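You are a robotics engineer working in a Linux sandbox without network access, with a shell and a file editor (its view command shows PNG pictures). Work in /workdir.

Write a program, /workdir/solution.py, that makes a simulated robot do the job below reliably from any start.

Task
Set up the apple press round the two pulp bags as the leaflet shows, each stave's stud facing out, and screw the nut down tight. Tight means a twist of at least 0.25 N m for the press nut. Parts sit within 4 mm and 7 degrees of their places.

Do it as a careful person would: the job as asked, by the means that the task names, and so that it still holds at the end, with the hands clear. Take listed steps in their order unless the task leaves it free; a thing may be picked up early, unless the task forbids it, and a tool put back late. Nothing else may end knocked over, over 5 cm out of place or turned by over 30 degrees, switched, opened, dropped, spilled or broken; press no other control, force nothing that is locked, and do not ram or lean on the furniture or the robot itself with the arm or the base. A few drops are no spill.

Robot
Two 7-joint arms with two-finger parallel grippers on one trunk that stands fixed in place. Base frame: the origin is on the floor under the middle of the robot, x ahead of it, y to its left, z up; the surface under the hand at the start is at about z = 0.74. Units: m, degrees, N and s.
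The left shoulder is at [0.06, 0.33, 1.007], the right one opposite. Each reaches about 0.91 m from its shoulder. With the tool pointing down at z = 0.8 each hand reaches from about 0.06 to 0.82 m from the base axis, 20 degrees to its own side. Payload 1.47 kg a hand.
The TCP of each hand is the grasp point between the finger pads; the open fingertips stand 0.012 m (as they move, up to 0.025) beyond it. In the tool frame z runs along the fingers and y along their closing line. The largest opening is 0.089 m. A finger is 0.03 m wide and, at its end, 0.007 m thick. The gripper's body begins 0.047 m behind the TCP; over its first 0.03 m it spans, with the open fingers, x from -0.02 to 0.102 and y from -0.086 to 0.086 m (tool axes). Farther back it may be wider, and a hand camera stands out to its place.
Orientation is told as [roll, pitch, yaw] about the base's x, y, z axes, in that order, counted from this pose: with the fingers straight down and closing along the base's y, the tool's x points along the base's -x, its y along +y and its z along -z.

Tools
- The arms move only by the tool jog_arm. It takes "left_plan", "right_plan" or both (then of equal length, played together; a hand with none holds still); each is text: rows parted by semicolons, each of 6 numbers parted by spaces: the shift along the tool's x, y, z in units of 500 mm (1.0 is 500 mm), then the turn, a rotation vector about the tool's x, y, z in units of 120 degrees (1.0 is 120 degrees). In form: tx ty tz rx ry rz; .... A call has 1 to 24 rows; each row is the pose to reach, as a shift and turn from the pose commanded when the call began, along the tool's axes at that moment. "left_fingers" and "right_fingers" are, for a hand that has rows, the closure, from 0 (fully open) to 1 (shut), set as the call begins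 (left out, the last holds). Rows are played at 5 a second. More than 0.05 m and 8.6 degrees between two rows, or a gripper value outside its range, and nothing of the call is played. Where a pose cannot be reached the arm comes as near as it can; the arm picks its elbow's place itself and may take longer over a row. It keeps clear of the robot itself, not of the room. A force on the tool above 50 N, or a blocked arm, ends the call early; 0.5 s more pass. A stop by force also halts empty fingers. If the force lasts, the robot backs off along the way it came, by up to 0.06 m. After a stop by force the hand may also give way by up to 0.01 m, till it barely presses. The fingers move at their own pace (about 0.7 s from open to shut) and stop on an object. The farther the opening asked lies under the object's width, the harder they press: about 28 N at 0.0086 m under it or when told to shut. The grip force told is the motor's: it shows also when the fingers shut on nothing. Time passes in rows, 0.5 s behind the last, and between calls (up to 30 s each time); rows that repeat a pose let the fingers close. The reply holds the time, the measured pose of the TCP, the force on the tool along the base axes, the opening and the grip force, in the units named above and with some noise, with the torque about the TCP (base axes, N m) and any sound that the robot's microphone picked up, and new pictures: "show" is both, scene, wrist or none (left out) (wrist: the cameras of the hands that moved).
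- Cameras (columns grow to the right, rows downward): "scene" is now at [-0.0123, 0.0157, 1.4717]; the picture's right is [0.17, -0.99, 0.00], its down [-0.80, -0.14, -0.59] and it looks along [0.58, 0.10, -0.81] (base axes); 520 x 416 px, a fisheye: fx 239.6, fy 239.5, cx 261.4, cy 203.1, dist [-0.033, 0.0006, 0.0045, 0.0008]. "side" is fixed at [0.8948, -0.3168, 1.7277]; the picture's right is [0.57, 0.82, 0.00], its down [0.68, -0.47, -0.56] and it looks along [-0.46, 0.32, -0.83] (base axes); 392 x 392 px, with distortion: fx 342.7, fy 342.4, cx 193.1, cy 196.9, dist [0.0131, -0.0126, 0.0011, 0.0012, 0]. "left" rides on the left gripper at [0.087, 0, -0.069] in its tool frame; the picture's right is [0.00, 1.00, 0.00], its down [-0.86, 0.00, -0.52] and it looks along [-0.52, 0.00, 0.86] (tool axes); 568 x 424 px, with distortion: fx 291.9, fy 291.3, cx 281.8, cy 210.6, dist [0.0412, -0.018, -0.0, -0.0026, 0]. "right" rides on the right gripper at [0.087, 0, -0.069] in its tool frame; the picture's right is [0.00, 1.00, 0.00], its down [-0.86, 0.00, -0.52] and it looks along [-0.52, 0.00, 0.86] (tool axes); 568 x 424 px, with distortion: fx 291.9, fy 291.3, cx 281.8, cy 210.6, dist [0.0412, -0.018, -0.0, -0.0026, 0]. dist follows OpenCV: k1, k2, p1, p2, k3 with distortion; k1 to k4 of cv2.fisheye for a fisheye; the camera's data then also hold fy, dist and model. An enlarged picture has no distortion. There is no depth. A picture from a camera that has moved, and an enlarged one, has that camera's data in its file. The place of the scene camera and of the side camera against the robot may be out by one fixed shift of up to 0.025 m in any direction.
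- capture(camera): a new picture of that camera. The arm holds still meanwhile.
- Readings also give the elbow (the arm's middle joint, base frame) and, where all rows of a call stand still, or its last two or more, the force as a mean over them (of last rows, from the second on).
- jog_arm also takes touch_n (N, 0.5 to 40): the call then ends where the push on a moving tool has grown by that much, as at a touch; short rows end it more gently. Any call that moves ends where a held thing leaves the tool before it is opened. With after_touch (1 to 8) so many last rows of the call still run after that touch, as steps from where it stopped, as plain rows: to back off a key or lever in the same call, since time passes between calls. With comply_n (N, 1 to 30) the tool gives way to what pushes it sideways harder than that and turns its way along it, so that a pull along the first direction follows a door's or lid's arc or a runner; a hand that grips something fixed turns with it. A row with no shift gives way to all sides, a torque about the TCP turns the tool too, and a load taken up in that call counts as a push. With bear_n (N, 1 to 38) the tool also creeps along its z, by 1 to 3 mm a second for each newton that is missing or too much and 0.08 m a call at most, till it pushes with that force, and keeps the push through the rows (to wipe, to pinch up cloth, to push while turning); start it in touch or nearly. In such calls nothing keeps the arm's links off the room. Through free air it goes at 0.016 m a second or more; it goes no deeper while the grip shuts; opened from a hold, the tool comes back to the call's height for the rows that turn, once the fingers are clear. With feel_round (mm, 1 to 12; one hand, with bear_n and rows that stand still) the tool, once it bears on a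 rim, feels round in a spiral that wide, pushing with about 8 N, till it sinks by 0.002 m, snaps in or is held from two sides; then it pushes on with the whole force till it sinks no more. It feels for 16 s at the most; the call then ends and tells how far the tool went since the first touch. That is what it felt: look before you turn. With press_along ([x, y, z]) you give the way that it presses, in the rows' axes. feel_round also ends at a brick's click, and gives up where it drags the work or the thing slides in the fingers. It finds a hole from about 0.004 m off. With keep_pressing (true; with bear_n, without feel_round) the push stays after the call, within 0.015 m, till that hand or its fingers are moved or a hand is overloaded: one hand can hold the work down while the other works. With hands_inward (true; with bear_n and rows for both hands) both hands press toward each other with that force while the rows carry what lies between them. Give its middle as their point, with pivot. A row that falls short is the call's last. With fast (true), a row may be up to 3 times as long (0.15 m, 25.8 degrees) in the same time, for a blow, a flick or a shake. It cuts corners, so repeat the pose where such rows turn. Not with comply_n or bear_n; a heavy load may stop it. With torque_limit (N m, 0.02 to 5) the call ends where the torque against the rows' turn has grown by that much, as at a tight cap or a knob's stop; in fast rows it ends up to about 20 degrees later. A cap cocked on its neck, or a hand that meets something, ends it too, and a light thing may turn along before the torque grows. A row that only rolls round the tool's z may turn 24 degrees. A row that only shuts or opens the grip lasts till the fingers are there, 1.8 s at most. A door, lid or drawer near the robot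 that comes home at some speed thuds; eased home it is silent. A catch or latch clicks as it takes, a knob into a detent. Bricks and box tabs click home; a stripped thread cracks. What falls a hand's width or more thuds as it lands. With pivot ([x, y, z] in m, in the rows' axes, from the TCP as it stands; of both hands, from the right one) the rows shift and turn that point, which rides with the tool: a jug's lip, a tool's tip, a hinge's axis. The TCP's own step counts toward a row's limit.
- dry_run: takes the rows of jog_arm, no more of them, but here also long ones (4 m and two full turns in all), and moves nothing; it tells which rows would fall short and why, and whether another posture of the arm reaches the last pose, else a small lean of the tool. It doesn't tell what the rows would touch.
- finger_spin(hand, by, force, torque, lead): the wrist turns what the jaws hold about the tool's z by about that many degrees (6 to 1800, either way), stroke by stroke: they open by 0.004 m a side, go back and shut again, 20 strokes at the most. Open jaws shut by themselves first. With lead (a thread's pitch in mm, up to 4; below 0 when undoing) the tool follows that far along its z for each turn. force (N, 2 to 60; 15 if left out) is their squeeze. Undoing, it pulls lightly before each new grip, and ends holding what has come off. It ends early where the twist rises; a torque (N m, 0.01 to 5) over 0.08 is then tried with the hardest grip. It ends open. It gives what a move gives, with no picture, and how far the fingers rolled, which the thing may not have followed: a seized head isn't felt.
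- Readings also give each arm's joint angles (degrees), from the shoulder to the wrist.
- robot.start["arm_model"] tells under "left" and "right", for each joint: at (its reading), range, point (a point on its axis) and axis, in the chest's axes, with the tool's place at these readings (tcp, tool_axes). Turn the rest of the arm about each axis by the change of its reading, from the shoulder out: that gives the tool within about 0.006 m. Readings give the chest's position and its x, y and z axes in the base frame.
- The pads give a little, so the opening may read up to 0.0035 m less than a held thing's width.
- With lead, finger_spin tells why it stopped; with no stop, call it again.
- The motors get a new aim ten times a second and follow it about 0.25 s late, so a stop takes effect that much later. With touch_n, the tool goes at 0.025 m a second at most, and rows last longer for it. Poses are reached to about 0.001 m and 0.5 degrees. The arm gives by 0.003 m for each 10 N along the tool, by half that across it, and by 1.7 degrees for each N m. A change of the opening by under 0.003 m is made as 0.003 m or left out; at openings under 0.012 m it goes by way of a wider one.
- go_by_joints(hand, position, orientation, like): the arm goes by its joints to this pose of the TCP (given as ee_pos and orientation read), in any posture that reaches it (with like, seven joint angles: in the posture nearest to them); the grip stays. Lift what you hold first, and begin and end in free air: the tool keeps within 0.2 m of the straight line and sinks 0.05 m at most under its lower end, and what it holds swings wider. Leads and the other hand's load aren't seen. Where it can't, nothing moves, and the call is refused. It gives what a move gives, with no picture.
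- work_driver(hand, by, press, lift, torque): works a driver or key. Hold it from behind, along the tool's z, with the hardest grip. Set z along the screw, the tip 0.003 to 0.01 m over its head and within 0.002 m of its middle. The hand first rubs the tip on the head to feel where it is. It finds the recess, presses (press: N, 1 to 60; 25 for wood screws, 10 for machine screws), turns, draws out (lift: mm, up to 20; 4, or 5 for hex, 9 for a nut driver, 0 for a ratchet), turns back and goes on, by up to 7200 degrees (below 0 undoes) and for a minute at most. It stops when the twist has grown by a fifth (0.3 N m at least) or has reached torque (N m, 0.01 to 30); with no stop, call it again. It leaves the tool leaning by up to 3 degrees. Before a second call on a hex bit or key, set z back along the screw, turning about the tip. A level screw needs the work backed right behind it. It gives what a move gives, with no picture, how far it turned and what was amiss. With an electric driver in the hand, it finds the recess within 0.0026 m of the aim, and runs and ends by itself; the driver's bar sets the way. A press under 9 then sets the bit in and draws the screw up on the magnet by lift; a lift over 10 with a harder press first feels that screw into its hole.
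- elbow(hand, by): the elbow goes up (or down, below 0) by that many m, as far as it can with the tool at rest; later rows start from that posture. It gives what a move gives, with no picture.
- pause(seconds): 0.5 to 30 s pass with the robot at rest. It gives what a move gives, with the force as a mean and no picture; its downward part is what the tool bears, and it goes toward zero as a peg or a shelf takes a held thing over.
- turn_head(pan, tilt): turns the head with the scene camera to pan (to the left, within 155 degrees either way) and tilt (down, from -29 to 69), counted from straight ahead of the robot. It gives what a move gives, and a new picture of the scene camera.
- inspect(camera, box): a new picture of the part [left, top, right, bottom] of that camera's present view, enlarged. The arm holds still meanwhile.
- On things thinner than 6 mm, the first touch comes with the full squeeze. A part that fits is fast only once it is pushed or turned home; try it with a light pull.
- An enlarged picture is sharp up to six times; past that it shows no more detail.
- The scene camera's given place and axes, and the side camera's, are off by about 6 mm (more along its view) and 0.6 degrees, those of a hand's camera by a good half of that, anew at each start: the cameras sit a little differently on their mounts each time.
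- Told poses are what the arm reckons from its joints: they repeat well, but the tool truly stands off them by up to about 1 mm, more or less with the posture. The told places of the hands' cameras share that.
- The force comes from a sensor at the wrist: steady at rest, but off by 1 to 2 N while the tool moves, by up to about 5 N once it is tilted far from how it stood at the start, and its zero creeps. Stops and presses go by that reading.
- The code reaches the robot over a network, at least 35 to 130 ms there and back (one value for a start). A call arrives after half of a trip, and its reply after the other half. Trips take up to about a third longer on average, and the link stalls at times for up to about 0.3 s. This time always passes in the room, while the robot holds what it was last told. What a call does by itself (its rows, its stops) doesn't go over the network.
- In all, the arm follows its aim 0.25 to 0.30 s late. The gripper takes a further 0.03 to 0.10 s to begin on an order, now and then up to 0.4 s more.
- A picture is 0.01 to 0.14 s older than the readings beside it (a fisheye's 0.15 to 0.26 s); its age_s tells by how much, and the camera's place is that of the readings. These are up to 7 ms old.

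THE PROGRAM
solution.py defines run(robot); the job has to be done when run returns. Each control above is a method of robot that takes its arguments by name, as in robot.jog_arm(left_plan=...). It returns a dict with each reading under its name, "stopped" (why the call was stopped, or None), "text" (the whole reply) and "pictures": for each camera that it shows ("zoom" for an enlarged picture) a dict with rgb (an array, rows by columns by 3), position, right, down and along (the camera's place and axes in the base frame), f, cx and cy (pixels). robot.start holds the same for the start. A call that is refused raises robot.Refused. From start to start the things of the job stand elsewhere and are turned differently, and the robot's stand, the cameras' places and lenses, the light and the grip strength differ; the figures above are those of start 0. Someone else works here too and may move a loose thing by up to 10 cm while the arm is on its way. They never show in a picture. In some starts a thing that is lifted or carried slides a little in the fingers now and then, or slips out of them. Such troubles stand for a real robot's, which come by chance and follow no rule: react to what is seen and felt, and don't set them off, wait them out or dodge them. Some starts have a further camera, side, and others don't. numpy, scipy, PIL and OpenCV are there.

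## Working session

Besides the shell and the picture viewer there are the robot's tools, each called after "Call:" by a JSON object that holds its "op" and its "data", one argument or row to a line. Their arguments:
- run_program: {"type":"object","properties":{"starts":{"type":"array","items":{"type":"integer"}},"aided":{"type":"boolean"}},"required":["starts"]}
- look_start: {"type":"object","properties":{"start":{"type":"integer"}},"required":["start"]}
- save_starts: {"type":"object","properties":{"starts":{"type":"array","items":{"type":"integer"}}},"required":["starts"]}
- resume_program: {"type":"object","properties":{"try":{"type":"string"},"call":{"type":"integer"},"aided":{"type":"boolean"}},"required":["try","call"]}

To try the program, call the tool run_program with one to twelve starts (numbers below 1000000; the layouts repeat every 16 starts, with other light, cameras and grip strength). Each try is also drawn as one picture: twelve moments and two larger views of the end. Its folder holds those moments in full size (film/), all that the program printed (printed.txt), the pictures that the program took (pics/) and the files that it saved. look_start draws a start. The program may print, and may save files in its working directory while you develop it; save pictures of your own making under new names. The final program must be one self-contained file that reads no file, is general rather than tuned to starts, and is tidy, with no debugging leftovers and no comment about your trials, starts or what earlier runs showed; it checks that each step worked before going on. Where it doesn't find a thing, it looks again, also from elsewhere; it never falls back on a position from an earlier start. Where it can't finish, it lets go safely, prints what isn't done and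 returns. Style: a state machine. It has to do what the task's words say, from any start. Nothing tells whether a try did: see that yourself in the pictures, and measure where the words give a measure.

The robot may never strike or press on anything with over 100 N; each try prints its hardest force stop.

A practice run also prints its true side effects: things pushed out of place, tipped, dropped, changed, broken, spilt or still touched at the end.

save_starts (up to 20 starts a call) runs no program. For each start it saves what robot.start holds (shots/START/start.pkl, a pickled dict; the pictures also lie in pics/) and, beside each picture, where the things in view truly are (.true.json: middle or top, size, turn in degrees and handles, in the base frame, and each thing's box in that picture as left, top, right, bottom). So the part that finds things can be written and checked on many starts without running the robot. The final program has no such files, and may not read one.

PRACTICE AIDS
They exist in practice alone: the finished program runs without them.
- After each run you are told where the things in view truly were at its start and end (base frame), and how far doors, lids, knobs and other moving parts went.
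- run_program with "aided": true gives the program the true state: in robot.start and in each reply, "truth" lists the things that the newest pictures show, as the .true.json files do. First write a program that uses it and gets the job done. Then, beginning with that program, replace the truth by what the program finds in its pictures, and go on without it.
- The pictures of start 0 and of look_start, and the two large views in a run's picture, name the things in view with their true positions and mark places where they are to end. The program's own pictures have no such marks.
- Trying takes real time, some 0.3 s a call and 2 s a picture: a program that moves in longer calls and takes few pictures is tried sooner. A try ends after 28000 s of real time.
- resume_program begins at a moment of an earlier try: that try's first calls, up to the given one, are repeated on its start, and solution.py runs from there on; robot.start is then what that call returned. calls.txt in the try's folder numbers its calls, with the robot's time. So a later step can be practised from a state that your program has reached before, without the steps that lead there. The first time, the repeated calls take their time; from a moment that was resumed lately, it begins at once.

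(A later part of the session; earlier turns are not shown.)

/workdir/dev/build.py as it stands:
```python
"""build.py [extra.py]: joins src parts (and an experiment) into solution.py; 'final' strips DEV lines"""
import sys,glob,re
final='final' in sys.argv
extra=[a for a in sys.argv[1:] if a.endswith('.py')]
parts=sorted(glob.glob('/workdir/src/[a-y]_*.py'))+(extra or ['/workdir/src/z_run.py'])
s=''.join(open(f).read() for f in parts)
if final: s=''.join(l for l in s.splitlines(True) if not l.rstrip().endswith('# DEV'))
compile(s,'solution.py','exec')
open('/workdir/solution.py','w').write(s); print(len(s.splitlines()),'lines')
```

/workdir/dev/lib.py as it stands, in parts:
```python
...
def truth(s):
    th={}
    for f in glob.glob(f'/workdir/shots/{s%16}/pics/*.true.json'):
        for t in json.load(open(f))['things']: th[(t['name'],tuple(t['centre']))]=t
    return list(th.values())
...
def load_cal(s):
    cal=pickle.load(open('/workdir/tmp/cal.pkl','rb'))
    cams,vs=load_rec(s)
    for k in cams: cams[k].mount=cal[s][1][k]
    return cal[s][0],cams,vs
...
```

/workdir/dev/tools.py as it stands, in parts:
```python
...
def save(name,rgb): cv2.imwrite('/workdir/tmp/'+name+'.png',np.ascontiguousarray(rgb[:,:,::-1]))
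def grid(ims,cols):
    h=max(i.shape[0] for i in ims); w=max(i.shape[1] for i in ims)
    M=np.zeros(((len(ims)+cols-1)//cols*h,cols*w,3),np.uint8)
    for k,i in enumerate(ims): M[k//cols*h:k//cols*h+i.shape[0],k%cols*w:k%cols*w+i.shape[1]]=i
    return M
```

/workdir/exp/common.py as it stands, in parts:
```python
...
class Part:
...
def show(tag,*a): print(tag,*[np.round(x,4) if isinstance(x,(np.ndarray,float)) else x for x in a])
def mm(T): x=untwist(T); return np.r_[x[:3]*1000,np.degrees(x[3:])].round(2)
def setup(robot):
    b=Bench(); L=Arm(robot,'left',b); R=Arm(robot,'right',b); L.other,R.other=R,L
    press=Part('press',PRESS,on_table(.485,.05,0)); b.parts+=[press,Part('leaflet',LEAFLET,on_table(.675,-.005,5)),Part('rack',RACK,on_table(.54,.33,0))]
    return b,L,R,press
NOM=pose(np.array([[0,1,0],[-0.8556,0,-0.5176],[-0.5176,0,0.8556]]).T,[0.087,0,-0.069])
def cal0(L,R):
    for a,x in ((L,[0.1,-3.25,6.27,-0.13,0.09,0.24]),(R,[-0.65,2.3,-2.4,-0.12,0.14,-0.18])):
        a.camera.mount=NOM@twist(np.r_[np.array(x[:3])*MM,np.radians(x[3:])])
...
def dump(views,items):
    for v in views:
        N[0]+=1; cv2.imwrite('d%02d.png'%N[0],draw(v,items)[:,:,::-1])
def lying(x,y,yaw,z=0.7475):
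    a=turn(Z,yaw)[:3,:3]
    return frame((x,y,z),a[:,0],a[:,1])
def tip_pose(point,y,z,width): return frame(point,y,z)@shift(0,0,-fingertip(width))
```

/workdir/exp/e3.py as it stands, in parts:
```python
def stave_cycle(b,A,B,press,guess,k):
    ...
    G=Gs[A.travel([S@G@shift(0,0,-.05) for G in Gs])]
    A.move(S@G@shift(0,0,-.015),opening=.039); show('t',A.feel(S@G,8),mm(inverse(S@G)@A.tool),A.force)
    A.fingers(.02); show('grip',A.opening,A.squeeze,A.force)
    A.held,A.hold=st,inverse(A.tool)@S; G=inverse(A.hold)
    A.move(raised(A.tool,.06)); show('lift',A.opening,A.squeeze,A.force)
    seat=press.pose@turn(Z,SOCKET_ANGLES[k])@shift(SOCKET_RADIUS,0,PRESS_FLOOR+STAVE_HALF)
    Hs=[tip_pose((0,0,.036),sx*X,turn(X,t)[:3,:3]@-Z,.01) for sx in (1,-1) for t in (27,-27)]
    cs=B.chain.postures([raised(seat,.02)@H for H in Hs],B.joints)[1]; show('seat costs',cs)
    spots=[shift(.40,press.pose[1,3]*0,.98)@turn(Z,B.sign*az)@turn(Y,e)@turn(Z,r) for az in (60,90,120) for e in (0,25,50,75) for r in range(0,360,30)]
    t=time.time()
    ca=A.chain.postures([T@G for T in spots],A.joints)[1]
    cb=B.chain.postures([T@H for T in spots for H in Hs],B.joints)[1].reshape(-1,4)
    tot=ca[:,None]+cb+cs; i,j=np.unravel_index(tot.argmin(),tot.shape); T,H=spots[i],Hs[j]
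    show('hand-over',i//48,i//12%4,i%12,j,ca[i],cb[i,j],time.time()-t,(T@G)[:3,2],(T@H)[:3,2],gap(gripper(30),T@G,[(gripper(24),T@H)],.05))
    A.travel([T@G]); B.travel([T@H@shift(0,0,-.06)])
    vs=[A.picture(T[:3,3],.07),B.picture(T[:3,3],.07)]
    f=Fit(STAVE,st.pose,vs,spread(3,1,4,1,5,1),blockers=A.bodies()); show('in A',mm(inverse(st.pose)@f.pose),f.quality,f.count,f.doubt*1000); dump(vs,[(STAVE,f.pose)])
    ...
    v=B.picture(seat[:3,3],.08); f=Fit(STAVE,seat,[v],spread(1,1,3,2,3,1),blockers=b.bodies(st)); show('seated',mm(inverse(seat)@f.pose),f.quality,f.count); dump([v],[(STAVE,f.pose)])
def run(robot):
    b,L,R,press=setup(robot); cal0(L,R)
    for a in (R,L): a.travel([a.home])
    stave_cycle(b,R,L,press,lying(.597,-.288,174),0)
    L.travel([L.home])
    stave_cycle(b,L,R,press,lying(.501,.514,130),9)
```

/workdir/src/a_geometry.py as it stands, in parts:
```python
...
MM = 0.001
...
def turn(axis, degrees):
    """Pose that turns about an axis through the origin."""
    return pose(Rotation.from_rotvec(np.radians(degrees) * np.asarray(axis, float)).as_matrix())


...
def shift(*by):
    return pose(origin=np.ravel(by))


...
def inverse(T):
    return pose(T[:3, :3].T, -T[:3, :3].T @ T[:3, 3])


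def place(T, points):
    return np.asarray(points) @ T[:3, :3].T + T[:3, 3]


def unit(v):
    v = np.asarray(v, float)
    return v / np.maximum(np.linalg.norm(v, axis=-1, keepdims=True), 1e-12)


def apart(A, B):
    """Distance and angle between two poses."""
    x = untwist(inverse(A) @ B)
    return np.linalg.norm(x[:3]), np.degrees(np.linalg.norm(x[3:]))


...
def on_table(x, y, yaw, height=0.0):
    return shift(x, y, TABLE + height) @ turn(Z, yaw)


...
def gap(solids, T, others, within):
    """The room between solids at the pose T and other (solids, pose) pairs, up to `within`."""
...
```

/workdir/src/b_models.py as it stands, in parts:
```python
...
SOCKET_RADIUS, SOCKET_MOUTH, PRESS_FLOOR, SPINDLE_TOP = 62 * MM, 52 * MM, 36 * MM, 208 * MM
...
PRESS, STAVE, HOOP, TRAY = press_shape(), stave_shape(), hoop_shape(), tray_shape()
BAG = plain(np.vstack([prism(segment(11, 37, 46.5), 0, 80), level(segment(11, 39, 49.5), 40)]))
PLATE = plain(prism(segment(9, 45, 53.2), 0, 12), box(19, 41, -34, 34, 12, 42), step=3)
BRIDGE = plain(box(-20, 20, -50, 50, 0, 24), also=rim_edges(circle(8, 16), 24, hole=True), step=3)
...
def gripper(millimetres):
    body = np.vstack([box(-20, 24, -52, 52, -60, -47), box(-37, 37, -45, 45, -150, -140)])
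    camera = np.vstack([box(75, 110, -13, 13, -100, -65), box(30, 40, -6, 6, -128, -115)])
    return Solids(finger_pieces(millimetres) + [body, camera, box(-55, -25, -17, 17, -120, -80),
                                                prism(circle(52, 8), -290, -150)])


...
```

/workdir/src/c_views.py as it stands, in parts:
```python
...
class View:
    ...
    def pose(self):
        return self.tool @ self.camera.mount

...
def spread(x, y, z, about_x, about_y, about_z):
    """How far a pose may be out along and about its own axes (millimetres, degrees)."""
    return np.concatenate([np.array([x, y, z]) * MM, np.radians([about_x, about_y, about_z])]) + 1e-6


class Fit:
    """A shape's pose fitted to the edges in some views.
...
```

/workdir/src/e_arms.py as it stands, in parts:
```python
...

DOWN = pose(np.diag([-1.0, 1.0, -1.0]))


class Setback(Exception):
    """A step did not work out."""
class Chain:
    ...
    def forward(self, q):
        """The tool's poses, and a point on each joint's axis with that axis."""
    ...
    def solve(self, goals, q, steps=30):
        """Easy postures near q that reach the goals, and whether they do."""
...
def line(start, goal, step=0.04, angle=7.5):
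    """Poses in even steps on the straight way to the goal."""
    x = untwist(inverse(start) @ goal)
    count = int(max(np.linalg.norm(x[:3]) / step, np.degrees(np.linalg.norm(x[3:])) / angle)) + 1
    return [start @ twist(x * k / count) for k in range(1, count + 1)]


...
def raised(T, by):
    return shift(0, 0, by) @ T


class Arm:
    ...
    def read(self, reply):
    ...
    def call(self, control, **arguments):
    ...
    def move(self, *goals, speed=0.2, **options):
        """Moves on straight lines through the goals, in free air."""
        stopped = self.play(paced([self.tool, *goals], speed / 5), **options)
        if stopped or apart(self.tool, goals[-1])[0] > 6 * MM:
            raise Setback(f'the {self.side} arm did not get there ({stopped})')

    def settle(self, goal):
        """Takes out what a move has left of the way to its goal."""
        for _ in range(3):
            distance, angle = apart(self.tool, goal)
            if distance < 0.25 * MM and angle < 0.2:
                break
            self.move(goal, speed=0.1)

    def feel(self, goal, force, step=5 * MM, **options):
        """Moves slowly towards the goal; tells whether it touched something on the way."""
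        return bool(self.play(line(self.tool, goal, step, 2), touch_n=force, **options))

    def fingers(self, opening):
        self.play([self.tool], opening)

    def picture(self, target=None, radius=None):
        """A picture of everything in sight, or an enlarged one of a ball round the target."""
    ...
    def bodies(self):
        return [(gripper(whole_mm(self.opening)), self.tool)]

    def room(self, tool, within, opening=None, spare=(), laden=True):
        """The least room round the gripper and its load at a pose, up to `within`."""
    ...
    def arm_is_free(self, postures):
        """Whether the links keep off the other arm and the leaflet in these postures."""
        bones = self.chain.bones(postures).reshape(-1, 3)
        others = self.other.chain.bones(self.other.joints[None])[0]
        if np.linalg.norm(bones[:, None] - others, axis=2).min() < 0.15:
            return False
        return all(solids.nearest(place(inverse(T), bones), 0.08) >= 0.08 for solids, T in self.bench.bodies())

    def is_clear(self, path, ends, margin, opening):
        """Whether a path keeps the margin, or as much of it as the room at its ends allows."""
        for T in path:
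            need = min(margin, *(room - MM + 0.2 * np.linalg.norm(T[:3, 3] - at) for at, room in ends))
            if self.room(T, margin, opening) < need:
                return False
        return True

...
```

View /workdir/tmp/a.png

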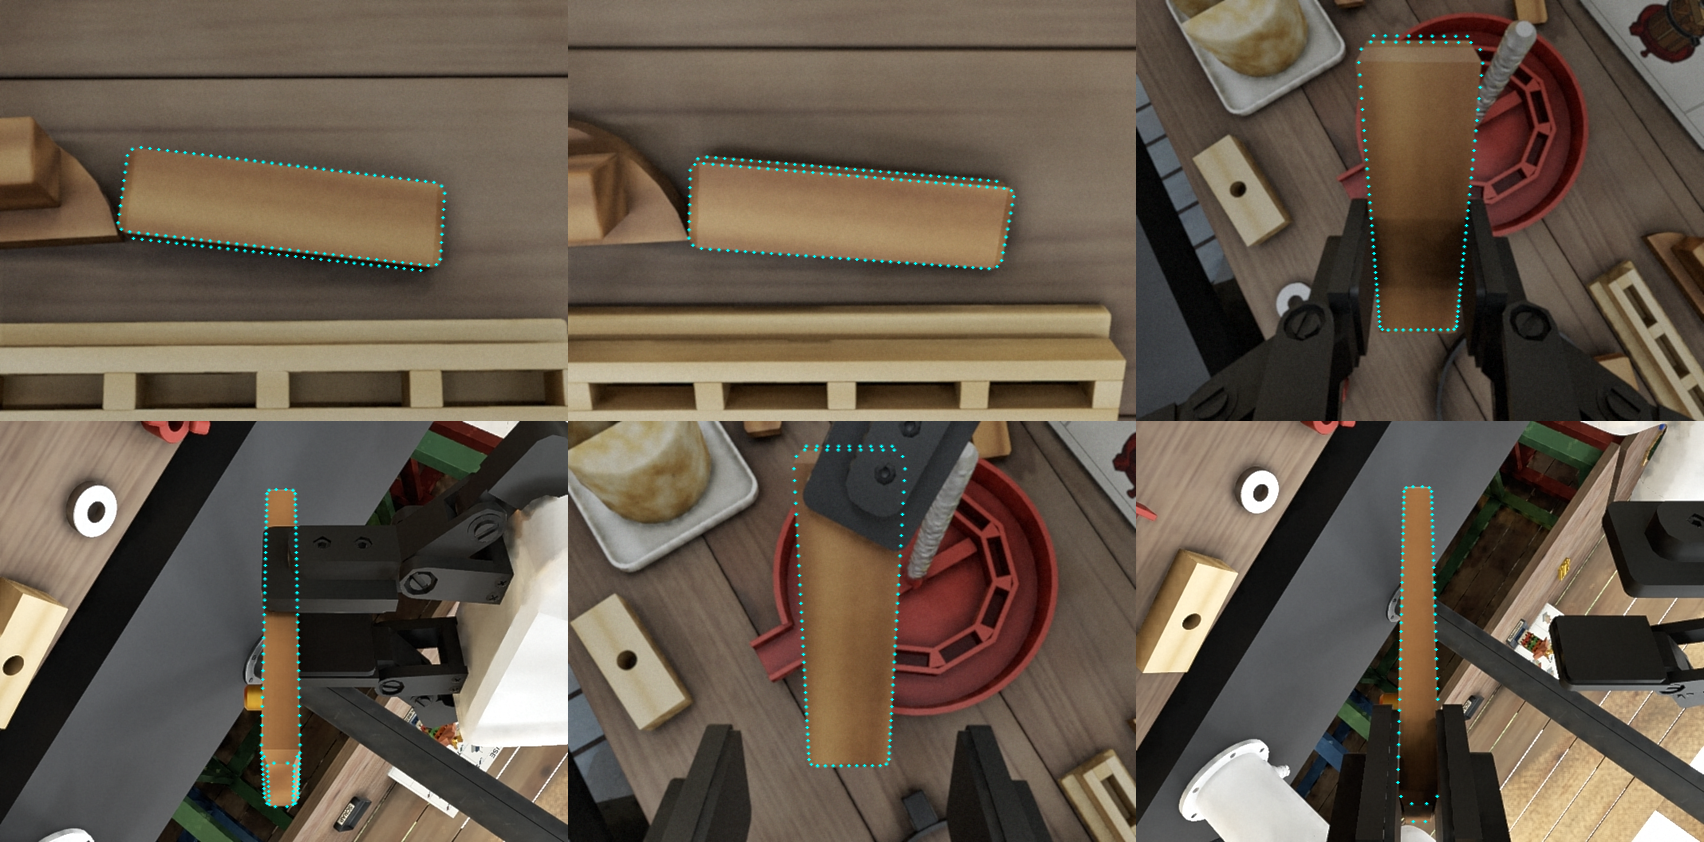

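```bash
cd /workdir; python3 - <<'E'
s=open('src/e_arms.py').read()
i=s.index("    def is_clear(self, path")
s=s[:i]+'''    def is_clear(self, path, margin):
        """Whether a path keeps the margin, or as much of it as the room at its ends allows."""
        ends = [(T[:3, 3], self.room(T, margin)) for T in (path[0], path[-1])]
        for k in sorted(range(len(path)), key=lambda k: (k % 4, k)):
            need = min(room - MM + 0.2 * np.linalg.norm(path[k][:3, 3] - at) for at, room in ends)
            if self.room(path[k], margin) < min(need, margin):
                return False
        return True

    def way_out(self, T, posture):
        """The nearest pose with room all round that a straight line leads to, and its posture."""
        outward = unit((T[:3, 3] - self.bench.press.pose[:3, 3]) * [1, 1, 0])
        for distance in np.arange(0, 0.2, 0.02):
            for way in (Z, -T[:3, 2], unit(Z + outward), unit(Z + 4 * outward))[:4 if distance else 1]:
                out = shift(way * distance) @ T
                if self.room(out, 0.03) >= 0.03 and self.is_clear([T, *line(T, out, 0.008)], 0.003):
                    postures, reached = self.chain.solve(out[None], posture[None], 6)
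                    if reached[0]:
                        return out, postures[0]
        return None

    def can_swing(self, first, last):
        postures = np.linspace(first, last, int(abs(last - first).max() / 0.06) + 2)
        path = self.chain.forward(postures)[0]
        return (path[:, 2, 3].min() > path[[0, -1], 2, 3].min() - 0.045
                and self.arm_is_free(postures) and self.is_clear(path, 0.028))

    def route(self, goal, posture):
        """Legs to the goal: a pose each, with a posture where the arm is to go by its joints."""
        start = self.tool
        if self.room(goal, MM) < MM or not self.arm_is_free(posture[None]):
            return None
        if abs(posture - self.joints).max() < 0.6 and apart(start, goal)[0] < 0.15:
            if self.is_clear([start, *line(start, goal, 0.01)], 0.012):
                return [(goal, None)]
        leave, arrive = self.way_out(start, self.joints), self.way_out(goal, posture)
        if not leave or not arrive:
            return None
        (up, first), (over, last) = leave, arrive
        if self.can_swing(first, last):
            return [(up, None), arrive, (goal, None)]
        halfway = np.linspace(first, last, 5)[[2, 1, 3]]
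        vias = np.array([shift(by) @ T for by in DETOURS for T in self.chain.forward(halfway)[0]])
        postures, reached = self.chain.solve(vias, np.tile(halfway, (len(DETOURS), 1)), 10)
        for via, between in zip(vias[reached], postures[reached]):
            if self.room(via, 0.04) >= 0.04 and self.can_swing(first, between) and self.can_swing(between, last):
                return [(up, None), (via, between), arrive, (goal, None)]
        return None

    def swing(self, goal, posture):
        angles = Rotation.from_matrix((goal @ DOWN)[:3, :3]).as_euler('xyz', degrees=True)
        stopped = self.call('go_by_joints', hand=self.side, position=goal[:3, 3].tolist(),
                            orientation=angles.tolist(), like=np.degrees(posture).tolist())['stopped']
        if stopped:
            raise Setback(f'the {self.side} arm was stopped ({stopped})')

    def travel(self, goals):
        """Goes to the easiest of the goals that it can get to, and returns its index."""
        postures, costs = self.chain.postures(goals, self.joints)
        for k in np.argsort(costs)[:min(6, np.isfinite(costs).sum())]:
            legs = self.route(goals[k], postures[k])
            if legs:
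                for goal, posture in legs:
                    if posture is not None:
                        self.swing(goal, posture)
                    elif apart(self.tool, goal) > (2 * MM, 0) or apart(self.tool, goal)[1] > 1:
                        self.move(goal)
                return k
        raise Setback(f'the {self.side} arm has no clear way')
'''
s=s.replace("DOWN = pose(np.diag([-1.0, 1.0, -1.0]))\n","""DOWN = pose(np.diag([-1.0, 1.0, -1.0]))
DETOURS = sorted(itertools.product((0, -0.1, -0.2), (0, -0.12, 0.12), (0.05, 0.13, 0.22)), key=np.linalg.norm)
""")
open('src/e_arms.py','w').write(s)
s=open('exp/common.py').read()
s=s.replace("    return b,L,R,press","    b.press=press\n    return b,L,R,press")
open('exp/common.py','w').write(s)
s=open('exp/e3.py').read()
s=s[:s.index("def run(robot)")].replace("shift(.40,press.pose[1,3]*0,.98)","shift(.40,press.pose[1,3]+B.sign*.1,.98)")
s+='''
def bag(b,A,press,part,sg,grip):
    S=part.pose; seat=press.pose@turn(Z,90*sg)@shift(0,0,PRESS_FLOOR)
    Gs=[tip_pose((.030,o*.019,.056),sy*X,turn(X,o*-20)[:3,:3]@-Z,.038) for o in (1,-1) for sy in (1,-1)]
    show('room',[A.room(seat@G,.03,.046,[part]) for G in Gs])
    c=A.chain.postures([S@G for G in Gs],A.joints)[1]+A.chain.postures([seat@G for G in Gs],A.joints)[1]; G=Gs[c.argmin()]
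    A.travel([raised(S@G,.06)]); v=A.picture(place(S,[.03,0,.06]),.07)
    f=Fit(BAG,S,[v],spread(3,3,.3,.1,.1,3),blockers=b.bodies(part)); show('bag',mm(inverse(S)@f.pose),f.quality); dump([v],[(BAG,f.pose)])
    S=part.pose=f.pose
    A.move(raised(S@G,.035),opening=.05); show('t',A.feel(S@G,6),A.force)
    A.fingers(grip); show('grip',A.opening,A.squeeze,A.force)
    A.held,A.hold=part,inverse(A.tool)@S
    A.move(raised(A.tool,.06)); A.call('pause',seconds=.5); show('lift',A.opening,A.squeeze,A.force,A.moment)
    g=raised(seat,.025)@inverse(A.hold); A.travel([g]); A.settle(g)
    v=A.picture(place(part.pose,[.03,0,.04]),.08)
    f=Fit(BAG,part.pose,[v],spread(3,3,2,4,2,4),blockers=b.bodies(part)); show('in hand',mm(inverse(part.pose)@f.pose),f.quality,f.doubt*1000); dump([v],[(BAG,f.pose)])
    A.hold=inverse(A.tool)@f.pose
    A.move(raised(seat,.022)@inverse(A.hold))
    show('t',A.feel(raised(seat,-.005)@inverse(A.hold),5),mm(inverse(seat)@part.pose),A.force)
    A.held=None; A.fingers(.046); A.move(raised(A.tool,.04))
    v=A.picture(place(seat,[.03,0,.05]),.08); f=Fit(BAG,seat,[v],spread(3,3,3,1,1,4),blockers=b.bodies(part)); show('seated',mm(inverse(seat)@f.pose),f.quality); dump([v],[(BAG,f.pose)])
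    part.pose=f.pose
def run(robot):
    b,L,R,press=setup(robot); cal0(L,R)
    bags=[Part('bag',BAG,on_table(x,y,w,.004)@shift(-.0305,0,0)) for x,y,w in ((.353,.3,92),(.356,.218,-88))]; b.parts+=bags
    for a in (R,L): a.travel([a.home])
    bag(b,L,press,bags[0],1,.033); bag(b,L,press,bags[1],-1,.0)
    L.fingers(.089); L.travel([L.home])
    stave_cycle(b,R,L,press,lying(.597,-.288,174),0)
    L.travel([L.home])
    stave_cycle(b,L,R,press,lying(.501,.514,130),9)
'''
open('exp/e3.py','w').write(s)
E
python3 dev/build.py exp/common.py exp/e3.py
cat > tmp/t1.py <<'E'
import sys; sys.path.insert(0,'/workdir/dev')
from lib import *
P=on_table(0,0,0); seat=P@turn(Z,90)@shift(0,0,PRESS_FLOOR)
exec(open('exp/common.py').read())
for off in (.017,.019,.021,.023):
  for t in (0,10,20,30):
    print(off,t,[round(1000*gap(gripper(46),seat@tip_pose((.030,o*off,.056),sy*X,turn(X,o*-t)[:3,:3]@-Z,.038),[(PRESS,P)],.03),1) for o in (1,-1) for sy in (1,-1)])
E
python3 tmp/t1.py
```

```text
904 lines
0.017 0 [np.float64(-17.0), np.float64(-19.4), np.float64(-19.4), np.float64(-17.0)]
0.017 10 [np.float64(-4.4), np.float64(-4.4), np.float64(-4.4), np.float64(-4.4)]
0.017 20 [np.float64(-3.6), np.float64(-3.6), np.float64(-3.6), np.float64(-3.6)]
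0.017 30 [np.float64(-2.4), np.float64(-2.4), np.float64(-2.4), np.float64(-2.4)]
0.019 0 [np.float64(-15.0), np.float64(-17.4), np.float64(-17.4), np.float64(-15.0)]
0.019 10 [np.float64(-2.4), np.float64(-2.4), np.float64(-2.4), np.float64(-2.4)]
0.019 20 [np.float64(-1.7), np.float64(-1.7), np.float64(-1.7), np.float64(-1.7)]
0.019 30 [np.float64(-0.4), np.float64(-0.4), np.float64(-0.4), np.float64(-0.4)]
0.021 0 [np.float64(-13.1), np.float64(-15.4), np.float64(-15.4), np.float64(-13.1)]
0.021 10 [np.float64(-0.5), np.float64(-0.5), np.float64(-0.5), np.float64(-0.5)]
0.021 20 [np.float64(0.3), np.float64(0.3), np.float64(0.3), np.float64(0.3)]
0.021 30 [np.float64(1.5), np.float64(1.5), np.float64(1.5), np.float64(1.5)]
0.023 0 [np.float64(-11.1), np.float64(-13.4), np.float64(-13.4), np.float64(-11.1)]
0.023 10 [np.float64(1.4), np.float64(1.4), np.float64(1.4), np.float64(1.4)]
0.023 20 [np.float64(1.9), np.float64(1.9), np.float64(1.9), np.float64(1.9)]
0.023 30 [np.float64(3.4), np.float64(3.4), np.float64(3.4), np.float64(3.4)]
```

```bash
cd /workdir; sed -i 's/o\*.019,.056),sy\*X,turn(X,o\*-20)/o*.024,.056),sy*X,turn(X,o*-10)/' exp/e3.py; python3 dev/build.py exp/common.py exp/e3.py
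```

```text
904 lines
```

Call:
{"op": "run_program", "data": {
  "starts": [0],
  "aided": true
}}

```text
start 0: the program crashed; ended at 150 s after 103 calls; force stops 0; side effects: press stave is still touched; picture: runs/011_start0/film.png
truly, at the start (base frame, m): pulp bag middle [0.353, 0.3, 0.784], turned 92.0 degrees; half plate middle [0.303, 0.46, 0.761], turned -116.0 degrees; pulp bag middle [0.356, 0.218, 0.784], turned -88.0 degrees; half plate middle [0.607, -0.177, 0.761], turned 3.0 degrees; stave middle [0.501, 0.514, 0.746], turned 130.0 degrees; stave middle [0.471, 0.278, 0.746], turned -21.0 degrees; stave middle [0.389, 0.399, 0.746], turned 171.0 degrees; stave middle [0.332, 0.376, 0.75], turned -13.0 degrees; stave middle [0.629, 0.168, 0.746], turned 159.0 degrees; stave middle [0.597, -0.288, 0.746], turned 174.0 degrees; stave middle [0.437, -0.445, 0.746], turned 49.0 degrees; stave middle [0.382, -0.443, 0.746], turned 45.0 degrees; stave middle [0.442, -0.191, 0.759], turned 76.0 degrees; stave middle [0.426, -0.374, 0.748], turned 80.0 degrees; press hoop middle [0.397, -0.186, 0.748], turned 85.0 degrees; bridge block middle [0.269, 0.107, 0.752], turned -85.0 degrees
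truly, at the end (base frame, m): pulp bag middle [0.487, 0.08, 0.816], turned 91.0 degrees; half plate middle [0.303, 0.46, 0.761], turned -116.0 degrees; pulp bag middle [0.485, 0.02, 0.816], turned -92.0 degrees; half plate middle [0.607, -0.177, 0.761], turned 3.0 degrees; stave middle [0.401, -0.052, 0.979], turned 30.0 degrees; stave middle [0.471, 0.278, 0.746], turned -21.0 degrees; stave middle [0.389, 0.399, 0.746], turned 171.0 degrees; stave middle [0.332, 0.376, 0.75], turned -13.0 degrees; stave middle [0.629, 0.168, 0.746], turned 159.0 degrees; stave middle [0.547, 0.07, 0.832], turned 108.0 degrees; stave middle [0.437, -0.445, 0.746], turned 49.0 degrees; stave middle [0.382, -0.443, 0.746], turned 45.0 degrees; stave middle [0.442, -0.191, 0.759], turned 76.0 degrees; stave middle [0.426, -0.374, 0.748], turned 80.0 degrees; press hoop middle [0.397, -0.186, 0.748], turned 85.0 degrees; bridge block middle [0.269, 0.107, 0.752], turned -85.0 degrees
1  2.2641  8.2438 15.4778]
t False [-0.53  0.23  0.   -0.22  0.09  0.1 ] [0.3 0.1 0. ]
grip 0.03 25.4 [ 0.2 -0.1  0.1]
lift 0.03 25.9 [ 0.2 -0.2 -0.5]
seat costs [0.9415 0.6925 0.3694 0.3816]
hand-over 1 1 11 2 0.3206 0.1706 0.3128 [ 0.5032  0.7838 -0.3638] [-0.3932 -0.1708 -0.9035] 0.0149
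in A [ 0.75 -0.1  -0.38  0.11  0.4  -0.3 ] 0.8828 94 [ 0.5248  0.822   0.9098 12.3667  3.3626 10.0766]
t False [ 0.58  0.41 -0.19  0.03  0.21 -0.2 ] [-0.3  0.2  0.1] [ 0.2 -0.1 -0.2]
grip 0.0101 28.2 [0.3 0.7 0.1] [-0.1 -0.5  0. ]
free 0.0101 [-0.3  0.3  0. ]
in B [-0.22  0.31 -0.06 -0.17 -0.28  0.04] 0.9431 153 [ 0.4206  0.4493  0.4623  4.2336  3.8052 15.6649]
hover [-0.03 -0.17  0.06  0.02  0.16 -0.01] 0.98 56 [ 0.4993  0.8483  0.9178 23.6209  4.6105 16.9247]
press [-0.35  0.1  -0.07  0.    0.   -0.15] 0.9375 149
t True [ 0.27  0.04  0.08 -0.04 -0.27  0.07] [0.2 0.7 0.3] [0.04 0.07 0.01]
rest [ 0.24 -0.05  0.08 -0.04 -0.27  0.07] [0.2 0.5 0.3] [0.04 0.05 0.  ]
seated [-0.12 -0.15 -0.02 -0.32 -0.04 -0.05] 0.9219 108
stave [0.5006 0.5142 0.7503] [0.7597 0.646  0.0746] [ 0.0558  0.0495 -0.9972] 0.9849 191 [ 0.6668  0.3804  0.4047  2.5081  9.9008 23.559 ]
t False [ 0.44  0.14 -0.16  0.33  0.12 -0.32] [ 0.4  0.  -0.1]
grip 0.03 24.6 [0.5 0.  0. ]
lift 0.03 25.5 [ 0.1  0.1 -0.1]
seat costs [0.3629    inf 0.7645    inf]
hand-over 0 1 0 0 0.4003 0.3322 0.4183 [ 0.459  -0.7833 -0.4191] [ 0.2049  0.5531 -0.8075] 0.0181
in A [ 0.02 -0.21  0.02  0.04  0.92 -0.02] 0.7579 132 [ 0.8852  0.3849  0.5646  4.5772 17.4925 13.0221]
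t False [ 0.14 -0.93 -0.09  0.3   0.04  0.3 ] [-0.1  0.1  0. ] [ 0.7  1.3 -1. ]
grip 0.0101 28.2 [ 1.1 -1.8  0. ] [-0.3  3.1  0.3]
free 0.0101 [0.2 0.  0. ]
in B [-0.   -0.4   0.7  -0.24 -0.02 -0.04] 0.953 77 [ 0.7234  0.5099  0.7533  4.2155 12.1399 16.3284]
Traceback (most recent call last):
  File "solution.py", line 904, in run
    stave_cycle(b,L,R,press,lying(.501,.514,130),9)
    ~~~~~~~~~~~^^^^^^^^^^^^^^^^^^^^^^^^^^^^^^^^^^^^
  File "solution.py", line 866, in stave_cycle
    g=raised(seat,.024)@inverse(B.hold); B.travel([g]); B.settle(g)
                                         ~~~~~~~~^^^^^
  File "solution.py", line 795, in travel
    raise Setback(f'the {self.side} arm has no clear way')
<run_path>.Setback: the right arm has no clear way
```

```bash
cd /workdir; head -22 runs/011_start0/printed.txt; cat runs/011_start0/calls.txt | awk '{printf "%s:%s ",$2,substr($4,1,2)}'; cat > dev/mont.py <<'E'
import cv2,sys,glob
sys.path.insert(0,'/workdir/dev')
from tools import *
fs=sys.argv[2:]; cols=int(sys.argv[1])
M=grid([cv2.imread(f)[:,:,::-1] for f in fs],cols)
if M.shape[1]>1750: M=cv2.resize(M,None,fx=1750/M.shape[1],fy=1750/M.shape[1],interpolation=cv2.INTER_AREA)
save('a',M)
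E
python3 dev/mont.py 4 runs/011_start0/d0[1-6].png runs/011_start0/d1[34].png
```

```text
room [np.float64(0.0023802053433853807), np.float64(0.0023802053433853807), np.float64(0.002380205343385426), np.float64(0.002380205343385426)]
bag [ 0.86 -1.57 -0.02  0.    0.01 -0.06] 0.6393
t False [-0.4  0.1  0.4]
grip 0.0371 10.3 [0.2 0.2 0.2]
lift 0.0371 10.4 [ 0.   0.2 -2. ] [-0.01 -0.07  0.  ]
in hand [ 1.09  0.44 -0.87 -1.79 -0.26 -0.11] 0.706 [ 0.7367  1.1594  0.7142 10.5345  8.318  13.9082]
t True [ 0.17 -0.93 -0.36 -0.18 -0.06 -0.24] [ 0.   0.3 -1.8]
seated [-0.28 -0.91 -1.01  0.2   0.37  0.22] 0.6382
room [np.float64(0.0023802053433854293), np.float64(0.0023802053433854293), np.float64(0.0023802053433853772), np.float64(0.0023802053433853772)]
bag [ 0.45  1.43 -0.03 -0.    0.    0.39] 0.618
t False [0.1 0.2 0.1]
grip 0.0371 27.7 [0.5 0.4 0.1]
lift 0.0371 27.6 [ 0.1  0.3 -2. ] [-0.04 -0.06  0.  ]
in hand [ 0.95 -1.23  0.37  0.84  0.74  0.36] 0.6725 [ 0.7938  1.1601  0.7272  7.9341  8.6998 13.1056]
t True [ 0.47 -0.67  1.02 -0.27 -0.03 -0.01] [-0.1  0.3 -2. ]
seated [-0.3   0.76 -0.9  -0.21  0.51 -1.22] 0.6692
stave [ 0.5965 -0.2881  0.75  ] [0.1007 0.9917 0.0804] [ 0.015   0.0793 -0.9967] 0.9803 255 [ 0.6633  0.3707  0.4021  2.2641  8.2438 15.4778]
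t False [-0.53  0.23  0.   -0.22  0.09  0.1 ] [0.3 0.1 0. ]
grip 0.03 25.4 [ 0.2 -0.1  0.1]
lift 0.03 25.9 [ 0.2 -0.2 -0.5]
seat costs [0.9415 0.6925 0.3694 0.3816]
hand-over 1 1 11 2 0.3206 0.1706 0.3128 [ 0.5032  0.7838 -0.3638] [-0.3932 -0.1708 -0.9035] 0.0149
2.7:go 5.7:go 7.8:go 8.0:in 9.8:jo 11.8:jo 12.9:jo 14.8:jo 16.1:pa 17.6:go 19.1:go 21.0:jo 22.1:jo 23.2:jo 24.3:jo 24.5:in 25.8:jo 27.9:jo 29.0:jo 30.9:jo 31.0:in 33.0:jo 35.0:go 35.1:in 36.8:jo 38.9:jo 40.2:jo 42.1:jo 43.2:pa 46.4:go 48.6:go 51.3:jo 52.3:jo 53.4:jo 54.5:jo 54.7:in 56.0:jo 58.0:jo 59.0:jo 60.9:jo 61.1:in 62.4:jo 64.3:jo 66.9:go 69.3:go 69.5:in 71.5:go 71.7:in 74.4:go 76.1:jo 77.3:jo 78.4:jo 80.3:jo 83.0:go 84.8:go 87.0:go 88.7:jo 88.8:in 88.9:in 90.6:jo 92.7:jo 93.8:jo 94.8:jo 96.7:jo 96.9:in 97.1:in 100.0:go 101.7:go 103.2:go 105.0:jo 106.2:jo 107.2:jo 108.3:jo 108.5:in 111.3:jo 112.4:pa 113.5:jo 115.4:jo 115.5:in 117.0:jo 119.7:go 121.7:go 121.8:in 124.1:go 124.3:in 126.2:go 127.9:jo 129.4:jo 130.5:jo 132.4:jo 134.8:go 136.4:go 138.5:go 138.7:in 138.8:in 140.5:jo 142.6:jo 143.7:jo 144.8:jo 146.7:jo 146.8:in 147.0:in 149.9:go 
```

View /workdir/tmp/a.png

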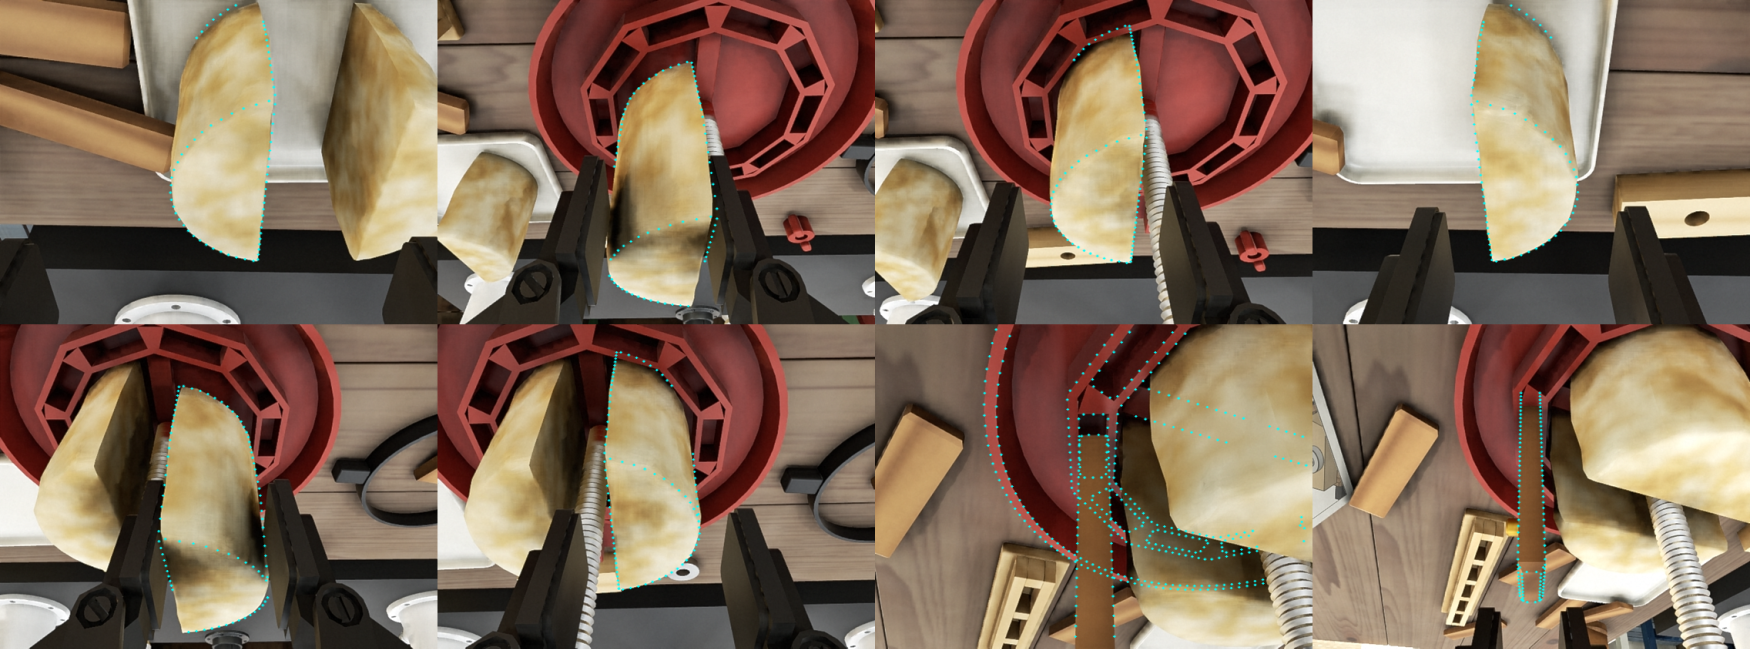

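```bash
cd /workdir
cat > tmp/lab.py <<'E'
import sys; sys.path.insert(0,'/workdir/dev')
from lib import *
out={}
for s in range(16,32):
    P,cams,vs=load_cal(s); sv=[v for v in vs if v.tag=='survey']
    parts=[('press',PRESS,P)]
    for t in truth(s):
        c=np.array(t['centre']); n=t['name']
        if n=='pulp bag': G=[on_table(c[0],c[1],t['yaw'],.004)@shift(-.0305,0,0)]; sh=BAG; al=spread(2,2,.1,.01,.01,2)
        elif n=='half plate': G=[on_table(c[0],c[1],t['yaw'])@shift(-.0315,0,0)]; sh=PLATE; al=spread(2,2,.1,.01,.01,2)
        elif n=='press hoop': G=[on_table(c[0],c[1],t['yaw']+w) for w in (0,90)]; sh=HOOP; al=spread(2,2,.1,.01,.01,2)
        elif n=='bridge block': G=[on_table(c[0],c[1],t['yaw']+w) for w in (0,90)]; sh=BRIDGE; al=spread(2,2,.1,.01,.01,2)
        else:
            sh=STAVE; al=spread(2,2,2,8,2,2)
            G=[shift(c)@turn(Z,t['yaw'])@turn(X,sg*t['tilt'])@turn(Z,r)@shift(-.003,0,0) for sg in (1,-1) for r in (90,-90)]
        fs=[Fit(sh,g,sv,al,(2.5,2,1.5)) for g in G]; k=int(np.argmax([f.quality-20*apart(f.pose,g)[0] for f,g in zip(fs,G)])); f=fs[k]
        if n!='stave' and t['tilt']>1 or f.quality<.75 and n!='pulp bag' or n=='stave' and t['tilt'] not in (85,90,95): print(s,n,c,t['yaw'],t['tilt'],k,'q %.2f'%f.quality,f.count,np.round(apart(f.pose,G[k]),4))
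        parts.append((n,sh,f.pose))
    out[s]=[(n,T) for n,_,T in parts]
pickle.dump(out,open('tmp/lab.pkl','wb'))
E
time python3 tmp/lab.py
```

```text
16 stave [0.332 0.376 0.75 ] -13.0 82 1 q 0.83 576 [0.0013 1.0608]
16 stave [ 0.442 -0.191  0.759] 76.0 102 3 q 0.83 931 [0.0014 1.317 ]
16 press hoop [ 0.397 -0.186  0.748] 85.0 0 1 q 0.70 2342 [0.0013 0.3756]
17 stave [0.651 0.045 0.746] 136.0 85 1 q 0.74 1061 [0.0005 0.8744]
17 stave [0.321 0.063 0.752] -47.0 97 1 q 0.69 1185 [0.001  5.1346]
17 stave [0.402 0.034 0.746] 88.0 85 1 q 0.67 1331 [0.0004 0.732 ]
17 stave [0.631 0.307 0.748] 39.0 88 1 q 0.56 649 [0.0024 1.0231]
17 stave [ 0.674 -0.382  0.796] 135.0 0 1 q 0.76 287 [0.0009 0.3092]
17 press hoop [ 0.435 -0.335  0.748] 0.0 0 1 q 0.70 1721 [0.001 0.057]
18 half plate [ 0.359 -0.445  0.761] -83.0 0 0 q 0.75 992 [0.0021 0.6963]
18 stave [0.453 0.162 0.746] -1.0 85 1 q 0.74 970 [0.0009 0.6066]
18 stave [0.609 0.145 0.751] -119.0 86 1 q 0.71 941 [0.001  5.8375]
18 stave [0.484 0.297 0.746] -13.0 85 1 q 0.69 766 [0.0012 0.8607]
18 stave [ 0.404 -0.399  0.748] 99.0 90 3 q 0.55 641 [0.0016 2.764 ]
18 stave [ 0.369 -0.517  0.746] 44.0 85 1 q 0.73 674 [0.003  2.2137]
18 stave [ 0.327 -0.331  0.746] -107.0 85 1 q 0.74 691 [0.0028 0.2602]
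18 stave [ 0.619 -0.088  0.746] -146.0 85 1 q 0.58 1123 [0.0017 2.5164]
18 stave [ 0.62  -0.196  0.746] -8.0 85 1 q 0.73 864 [0.0026 1.8801]
18 press hoop [ 0.369 -0.228  0.748] 3.0 0 1 q 0.54 2188 [0.0005 0.1372]
18 bridge block [0.311 0.056 0.752] -78.0 0 1 q 0.75 1369 [0.0011 0.2035]
19 half plate [0.558 0.367 0.761] 157.0 0 0 q 0.71 1029 [0.0011 0.288 ]
19 stave [0.496 0.115 0.748] 144.0 86 1 q 0.66 1044 [0.0011 3.2679]
19 stave [0.597 0.097 0.748] 160.0 90 0 q 0.53 1041 [0.0009 2.4842]
19 stave [0.465 0.393 0.746] 156.0 85 1 q 0.74 664 [0.0017 0.4422]
19 stave [0.643 0.106 0.747] -29.0 86 1 q 0.77 974 [0.0011 2.3451]
19 stave [ 0.23  -0.284  0.742] -70.0 90 1 q 0.73 759 [0.0011 0.8698]
19 stave [ 0.448 -0.442  0.746] 176.0 85 1 q 0.73 696 [0.0005 0.9287]
19 press hoop [ 0.361 -0.334  0.748] 8.0 0 1 q 0.68 1793 [0.0007 0.2306]
19 bridge block [ 0.261 -0.025  0.752] -90.0 0 1 q 0.67 1341 [0.0009 0.3347]
20 half plate [ 0.33  -0.469  0.761] -78.0 0 0 q 0.67 996 [0.0001 0.1599]
20 stave [0.428 0.372 0.749] 12.0 90 3 q 0.58 649 [0.0021 1.3284]
20 stave [0.601 0.168 0.746] -33.0 85 1 q 0.69 904 [0.0009 1.1392]
20 stave [0.599 0.227 0.747] -33.0 86 1 q 0.73 825 [0.0012 3.4211]
20 stave [0.473 0.421 0.746] -9.0 85 1 q 0.68 682 [0.0005 0.8247]
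20 stave [ 0.46  -0.467  0.746] -35.0 85 1 q 0.71 622 [0.0005 0.5528]
20 stave [ 0.615 -0.453  0.746] 150.0 85 1 q 0.70 654 [0.0012 1.2881]
20 stave [ 0.65  -0.19   0.748] 157.0 89 3 q 0.53 751 [0.0017 1.1722]
20 press hoop [ 0.365 -0.257  0.748] -13.0 0 1 q 0.67 2029 [0.0008 0.2085]
20 bridge block [0.255 0.098 0.752] 76.0 0 1 q 0.67 1038 [0.001  0.4094]
21 stave [0.48  0.396 0.747] 154.0 87 1 q 0.79 664 [0.0012 2.2522]
21 stave [0.569 0.228 0.746] 154.0 85 1 q 0.67 857 [0.0008 0.6968]
21 stave [0.319 0.059 0.746] -82.0 85 1 q 0.73 1226 [0.0008 0.3454]
21 stave [0.308 0.004 0.796] -59.0 0 1 q 0.77 899 [0.0025 0.4769]
21 press hoop [ 0.402 -0.138  0.748] -89.0 0 1 q 0.72 2610 [0.0013 0.4857]
22 stave [0.554 0.546 0.746] 131.0 85 1 q 0.72 615 [0.0014 1.1568]
22 stave [0.487 0.23  0.746] 138.0 85 1 q 0.68 837 [0.0013 0.521 ]
22 stave [0.652 0.361 0.746] -27.0 85 1 q 0.73 613 [0.0007 1.4102]
22 stave [ 0.424 -0.042  0.754] -179.0 102 1 q 0.73 1216 [0.0015 0.8047]
22 stave [ 0.64  -0.074  0.746] 18.0 85 1 q 0.71 1042 [0.001 1.719]
22 press hoop [ 0.435 -0.135  0.748] 0.0 0 1 q 0.61 2541 [0.0012 0.1193]
23 stave [0.676 0.328 0.796] 15.0 0 1 q 0.76 277 [0.0008 0.6415]
23 stave [0.287 0.255 0.749] -15.0 90 3 q 0.55 801 [0.0015 0.9816]
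23 stave [0.455 0.134 0.746] 169.0 85 1 q 0.70 1037 [0.0006 0.6549]
24 half plate [0.465 0.405 0.761] 131.0 0 0 q 0.41 1050 [0.002  1.0026]
24 stave [0.618 0.376 0.746] 67.0 85 1 q 0.51 652 [0.002  0.5105]
24 stave [0.361 0.373 0.746] 33.0 85 1 q 0.59 658 [0.0029 0.7755]
24 stave [0.336 0.243 0.751] 17.0 85 1 q 0.42 843 [0.0018 2.1612]
24 stave [0.394 0.082 0.746] -100.0 85 1 q 0.47 1219 [0.0028 0.6109]
24 stave [0.361 0.295 0.751] 45.0 83 1 q 0.48 757 [0.0029 0.6993]
24 stave [ 0.617 -0.447  0.764] -104.0 67 1 q 0.84 633 [0.0025 3.9695]
24 stave [ 0.555 -0.523  0.746] 8.0 85 1 q 0.71 679 [0.0027 0.7828]
24 stave [ 0.641 -0.207  0.746] 36.0 85 1 q 0.72 755 [0.0029 0.6153]
24 stave [ 0.724 -0.416  0.746] 142.0 85 1 q 0.48 150 [0.0018 0.983 ]
24 press hoop [ 0.401 -0.264  0.748] 3.0 0 1 q 0.69 2009 [0.0008 0.7983]
24 bridge block [0.345 0.01  0.752] -90.0 0 1 q 0.44 1460 [0.0025 0.5167]
25 stave [0.319 0.129 0.746] 176.0 85 1 q 0.65 916 [0.0011 0.73  ]
25 stave [0.531 0.09  0.746] -5.0 85 1 q 0.58 1125 [0.0013 0.8553]
25 stave [ 0.308 -0.106  0.752] 65.0 78 1 q 0.77 973 [0.0013 1.3428]
25 stave [ 0.308 -0.261  0.752] -83.0 97 1 q 0.81 842 [0.0003 2.5707]
25 stave [ 0.657 -0.402  0.749] 76.0 93 1 q 0.82 436 [0.0016 0.6924]
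25 press hoop [ 0.429 -0.277  0.748] 9.0 0 1 q 0.71 1919 [0.0003 0.1656]
26 stave [0.439 0.239 0.746] -81.0 85 1 q 0.66 962 [0.0015 0.9433]
26 stave [0.485 0.469 0.747] 145.0 86 1 q 0.80 614 [0.0014 2.975 ]
26 stave [ 0.492 -0.385  0.746] -30.0 85 1 q 0.71 616 [0.0004 0.6994]
26 press hoop [ 0.382 -0.164  0.748] 88.0 0 1 q 0.69 2446 [0.0005 0.218 ]
27 stave [0.631 0.402 0.748] 23.0 88 1 q 0.54 651 [0.0024 2.3839]
27 stave [0.525 0.149 0.746] -24.0 85 1 q 0.71 954 [0.0014 1.034 ]
27 stave [ 0.639 -0.193  0.747] -13.0 87 1 q 0.59 775 [0.0016 1.364 ]
27 stave [ 0.669 -0.254  0.746] 170.0 85 1 q 0.72 535 [0.0013 0.8261]
27 press hoop [ 0.427 -0.242  0.748] 12.0 0 1 q 0.68 2091 [0.0013 0.5858]
28 stave [0.5   0.364 0.746] 173.0 85 1 q 0.65 694 [0.0015 0.7895]
28 stave [0.494 0.247 0.754] 142.0 92 1 q 0.74 792 [0.0017 0.1599]
28 stave [0.498 0.139 0.777] 171.0 55 3 q 0.71 960 [0.0017 1.2678]
28 stave [0.3   0.309 0.749] -25.0 90 3 q 0.51 746 [0.0011 0.7847]
28 stave [ 0.558 -0.139  0.768] 93.0 68 3 q 0.85 881 [0.0006 1.4127]
28 stave [ 0.529 -0.381  0.796] 179.0 7 1 q 0.78 623 [0.0018 0.67  ]
28 stave [ 0.618 -0.164  0.748] 165.0 88 2 q 0.54 924 [0.0024 1.6875]
28 press hoop [ 0.353 -0.263  0.748] 0.0 0 1 q 0.68 2037 [0.0009 0.5292]
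28 bridge block [0.262 0.063 0.752] -90.0 0 1 q 0.74 1107 [0.0006 0.1429]
29 stave [0.641 0.439 0.796] -45.0 0 1 q 0.77 392 [0.0008 0.5323]
29 stave [0.621 0.022 0.746] -28.0 85 1 q 0.72 1184 [0.0009 0.6919]
29 stave [0.615 0.336 0.746] 177.0 85 1 q 0.74 638 [0.0004 1.1597]
29 stave [ 0.329 -0.345  0.746] -38.0 85 1 q 0.74 683 [0.0007 0.8949]
29 stave [ 0.604 -0.453  0.748] 15.0 89 0 q 0.66 656 [0.0019 1.6939]
29 stave [ 0.396 -0.338  0.752] -24.0 98 1 q 0.75 654 [0.0009 2.3745]
29 press hoop [ 0.39  -0.229  0.748] -6.0 0 1 q 0.66 2193 [0.0004 0.2886]
30 stave [0.276 0.187 0.746] 168.0 85 1 q 0.67 865 [0.0021 0.5371]
30 stave [ 0.505 -0.135  0.746] 115.0 85 1 q 0.74 947 [0.0008 0.6182]
30 stave [ 0.251 -0.229  0.746] -175.0 85 1 q 0.74 793 [0.0018 1.2402]
30 stave [ 0.586 -0.09   0.746] 170.0 85 1 q 0.59 1079 [0.0005 0.572 ]
30 press hoop [ 0.385 -0.235  0.748] 0.0 0 1 q 0.70 2113 [0.001 0.133]
30 bridge block [0.286 0.021 0.752] 53.0 0 1 q 0.74 1538 [0.0017 0.4116]
31 stave [0.367 0.16  0.749] -162.0 90 3 q 0.60 967 [0.0026 1.8715]
31 stave [0.34  0.103 0.745] 58.0 83 1 q 0.71 1129 [0.0007 2.332 ]
31 stave [ 0.715 -0.139  0.746] -12.0 85 1 q 0.71 316 [0.0016 0.5203]
31 stave [ 0.689 -0.413  0.748] 16.0 89 3 q 0.42 372 [0.0019 1.0466]
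31 stave [ 0.595 -0.368  0.796] -20.0 0 1 q 0.70 491 [0.0012 0.1657]
31 press hoop [ 0.442 -0.328  0.748] -24.0 0 1 q 0.65 1749 [0.0002 0.0671]
real	0m15.944s
user	0m29.183s
sys	0m0.131s
```

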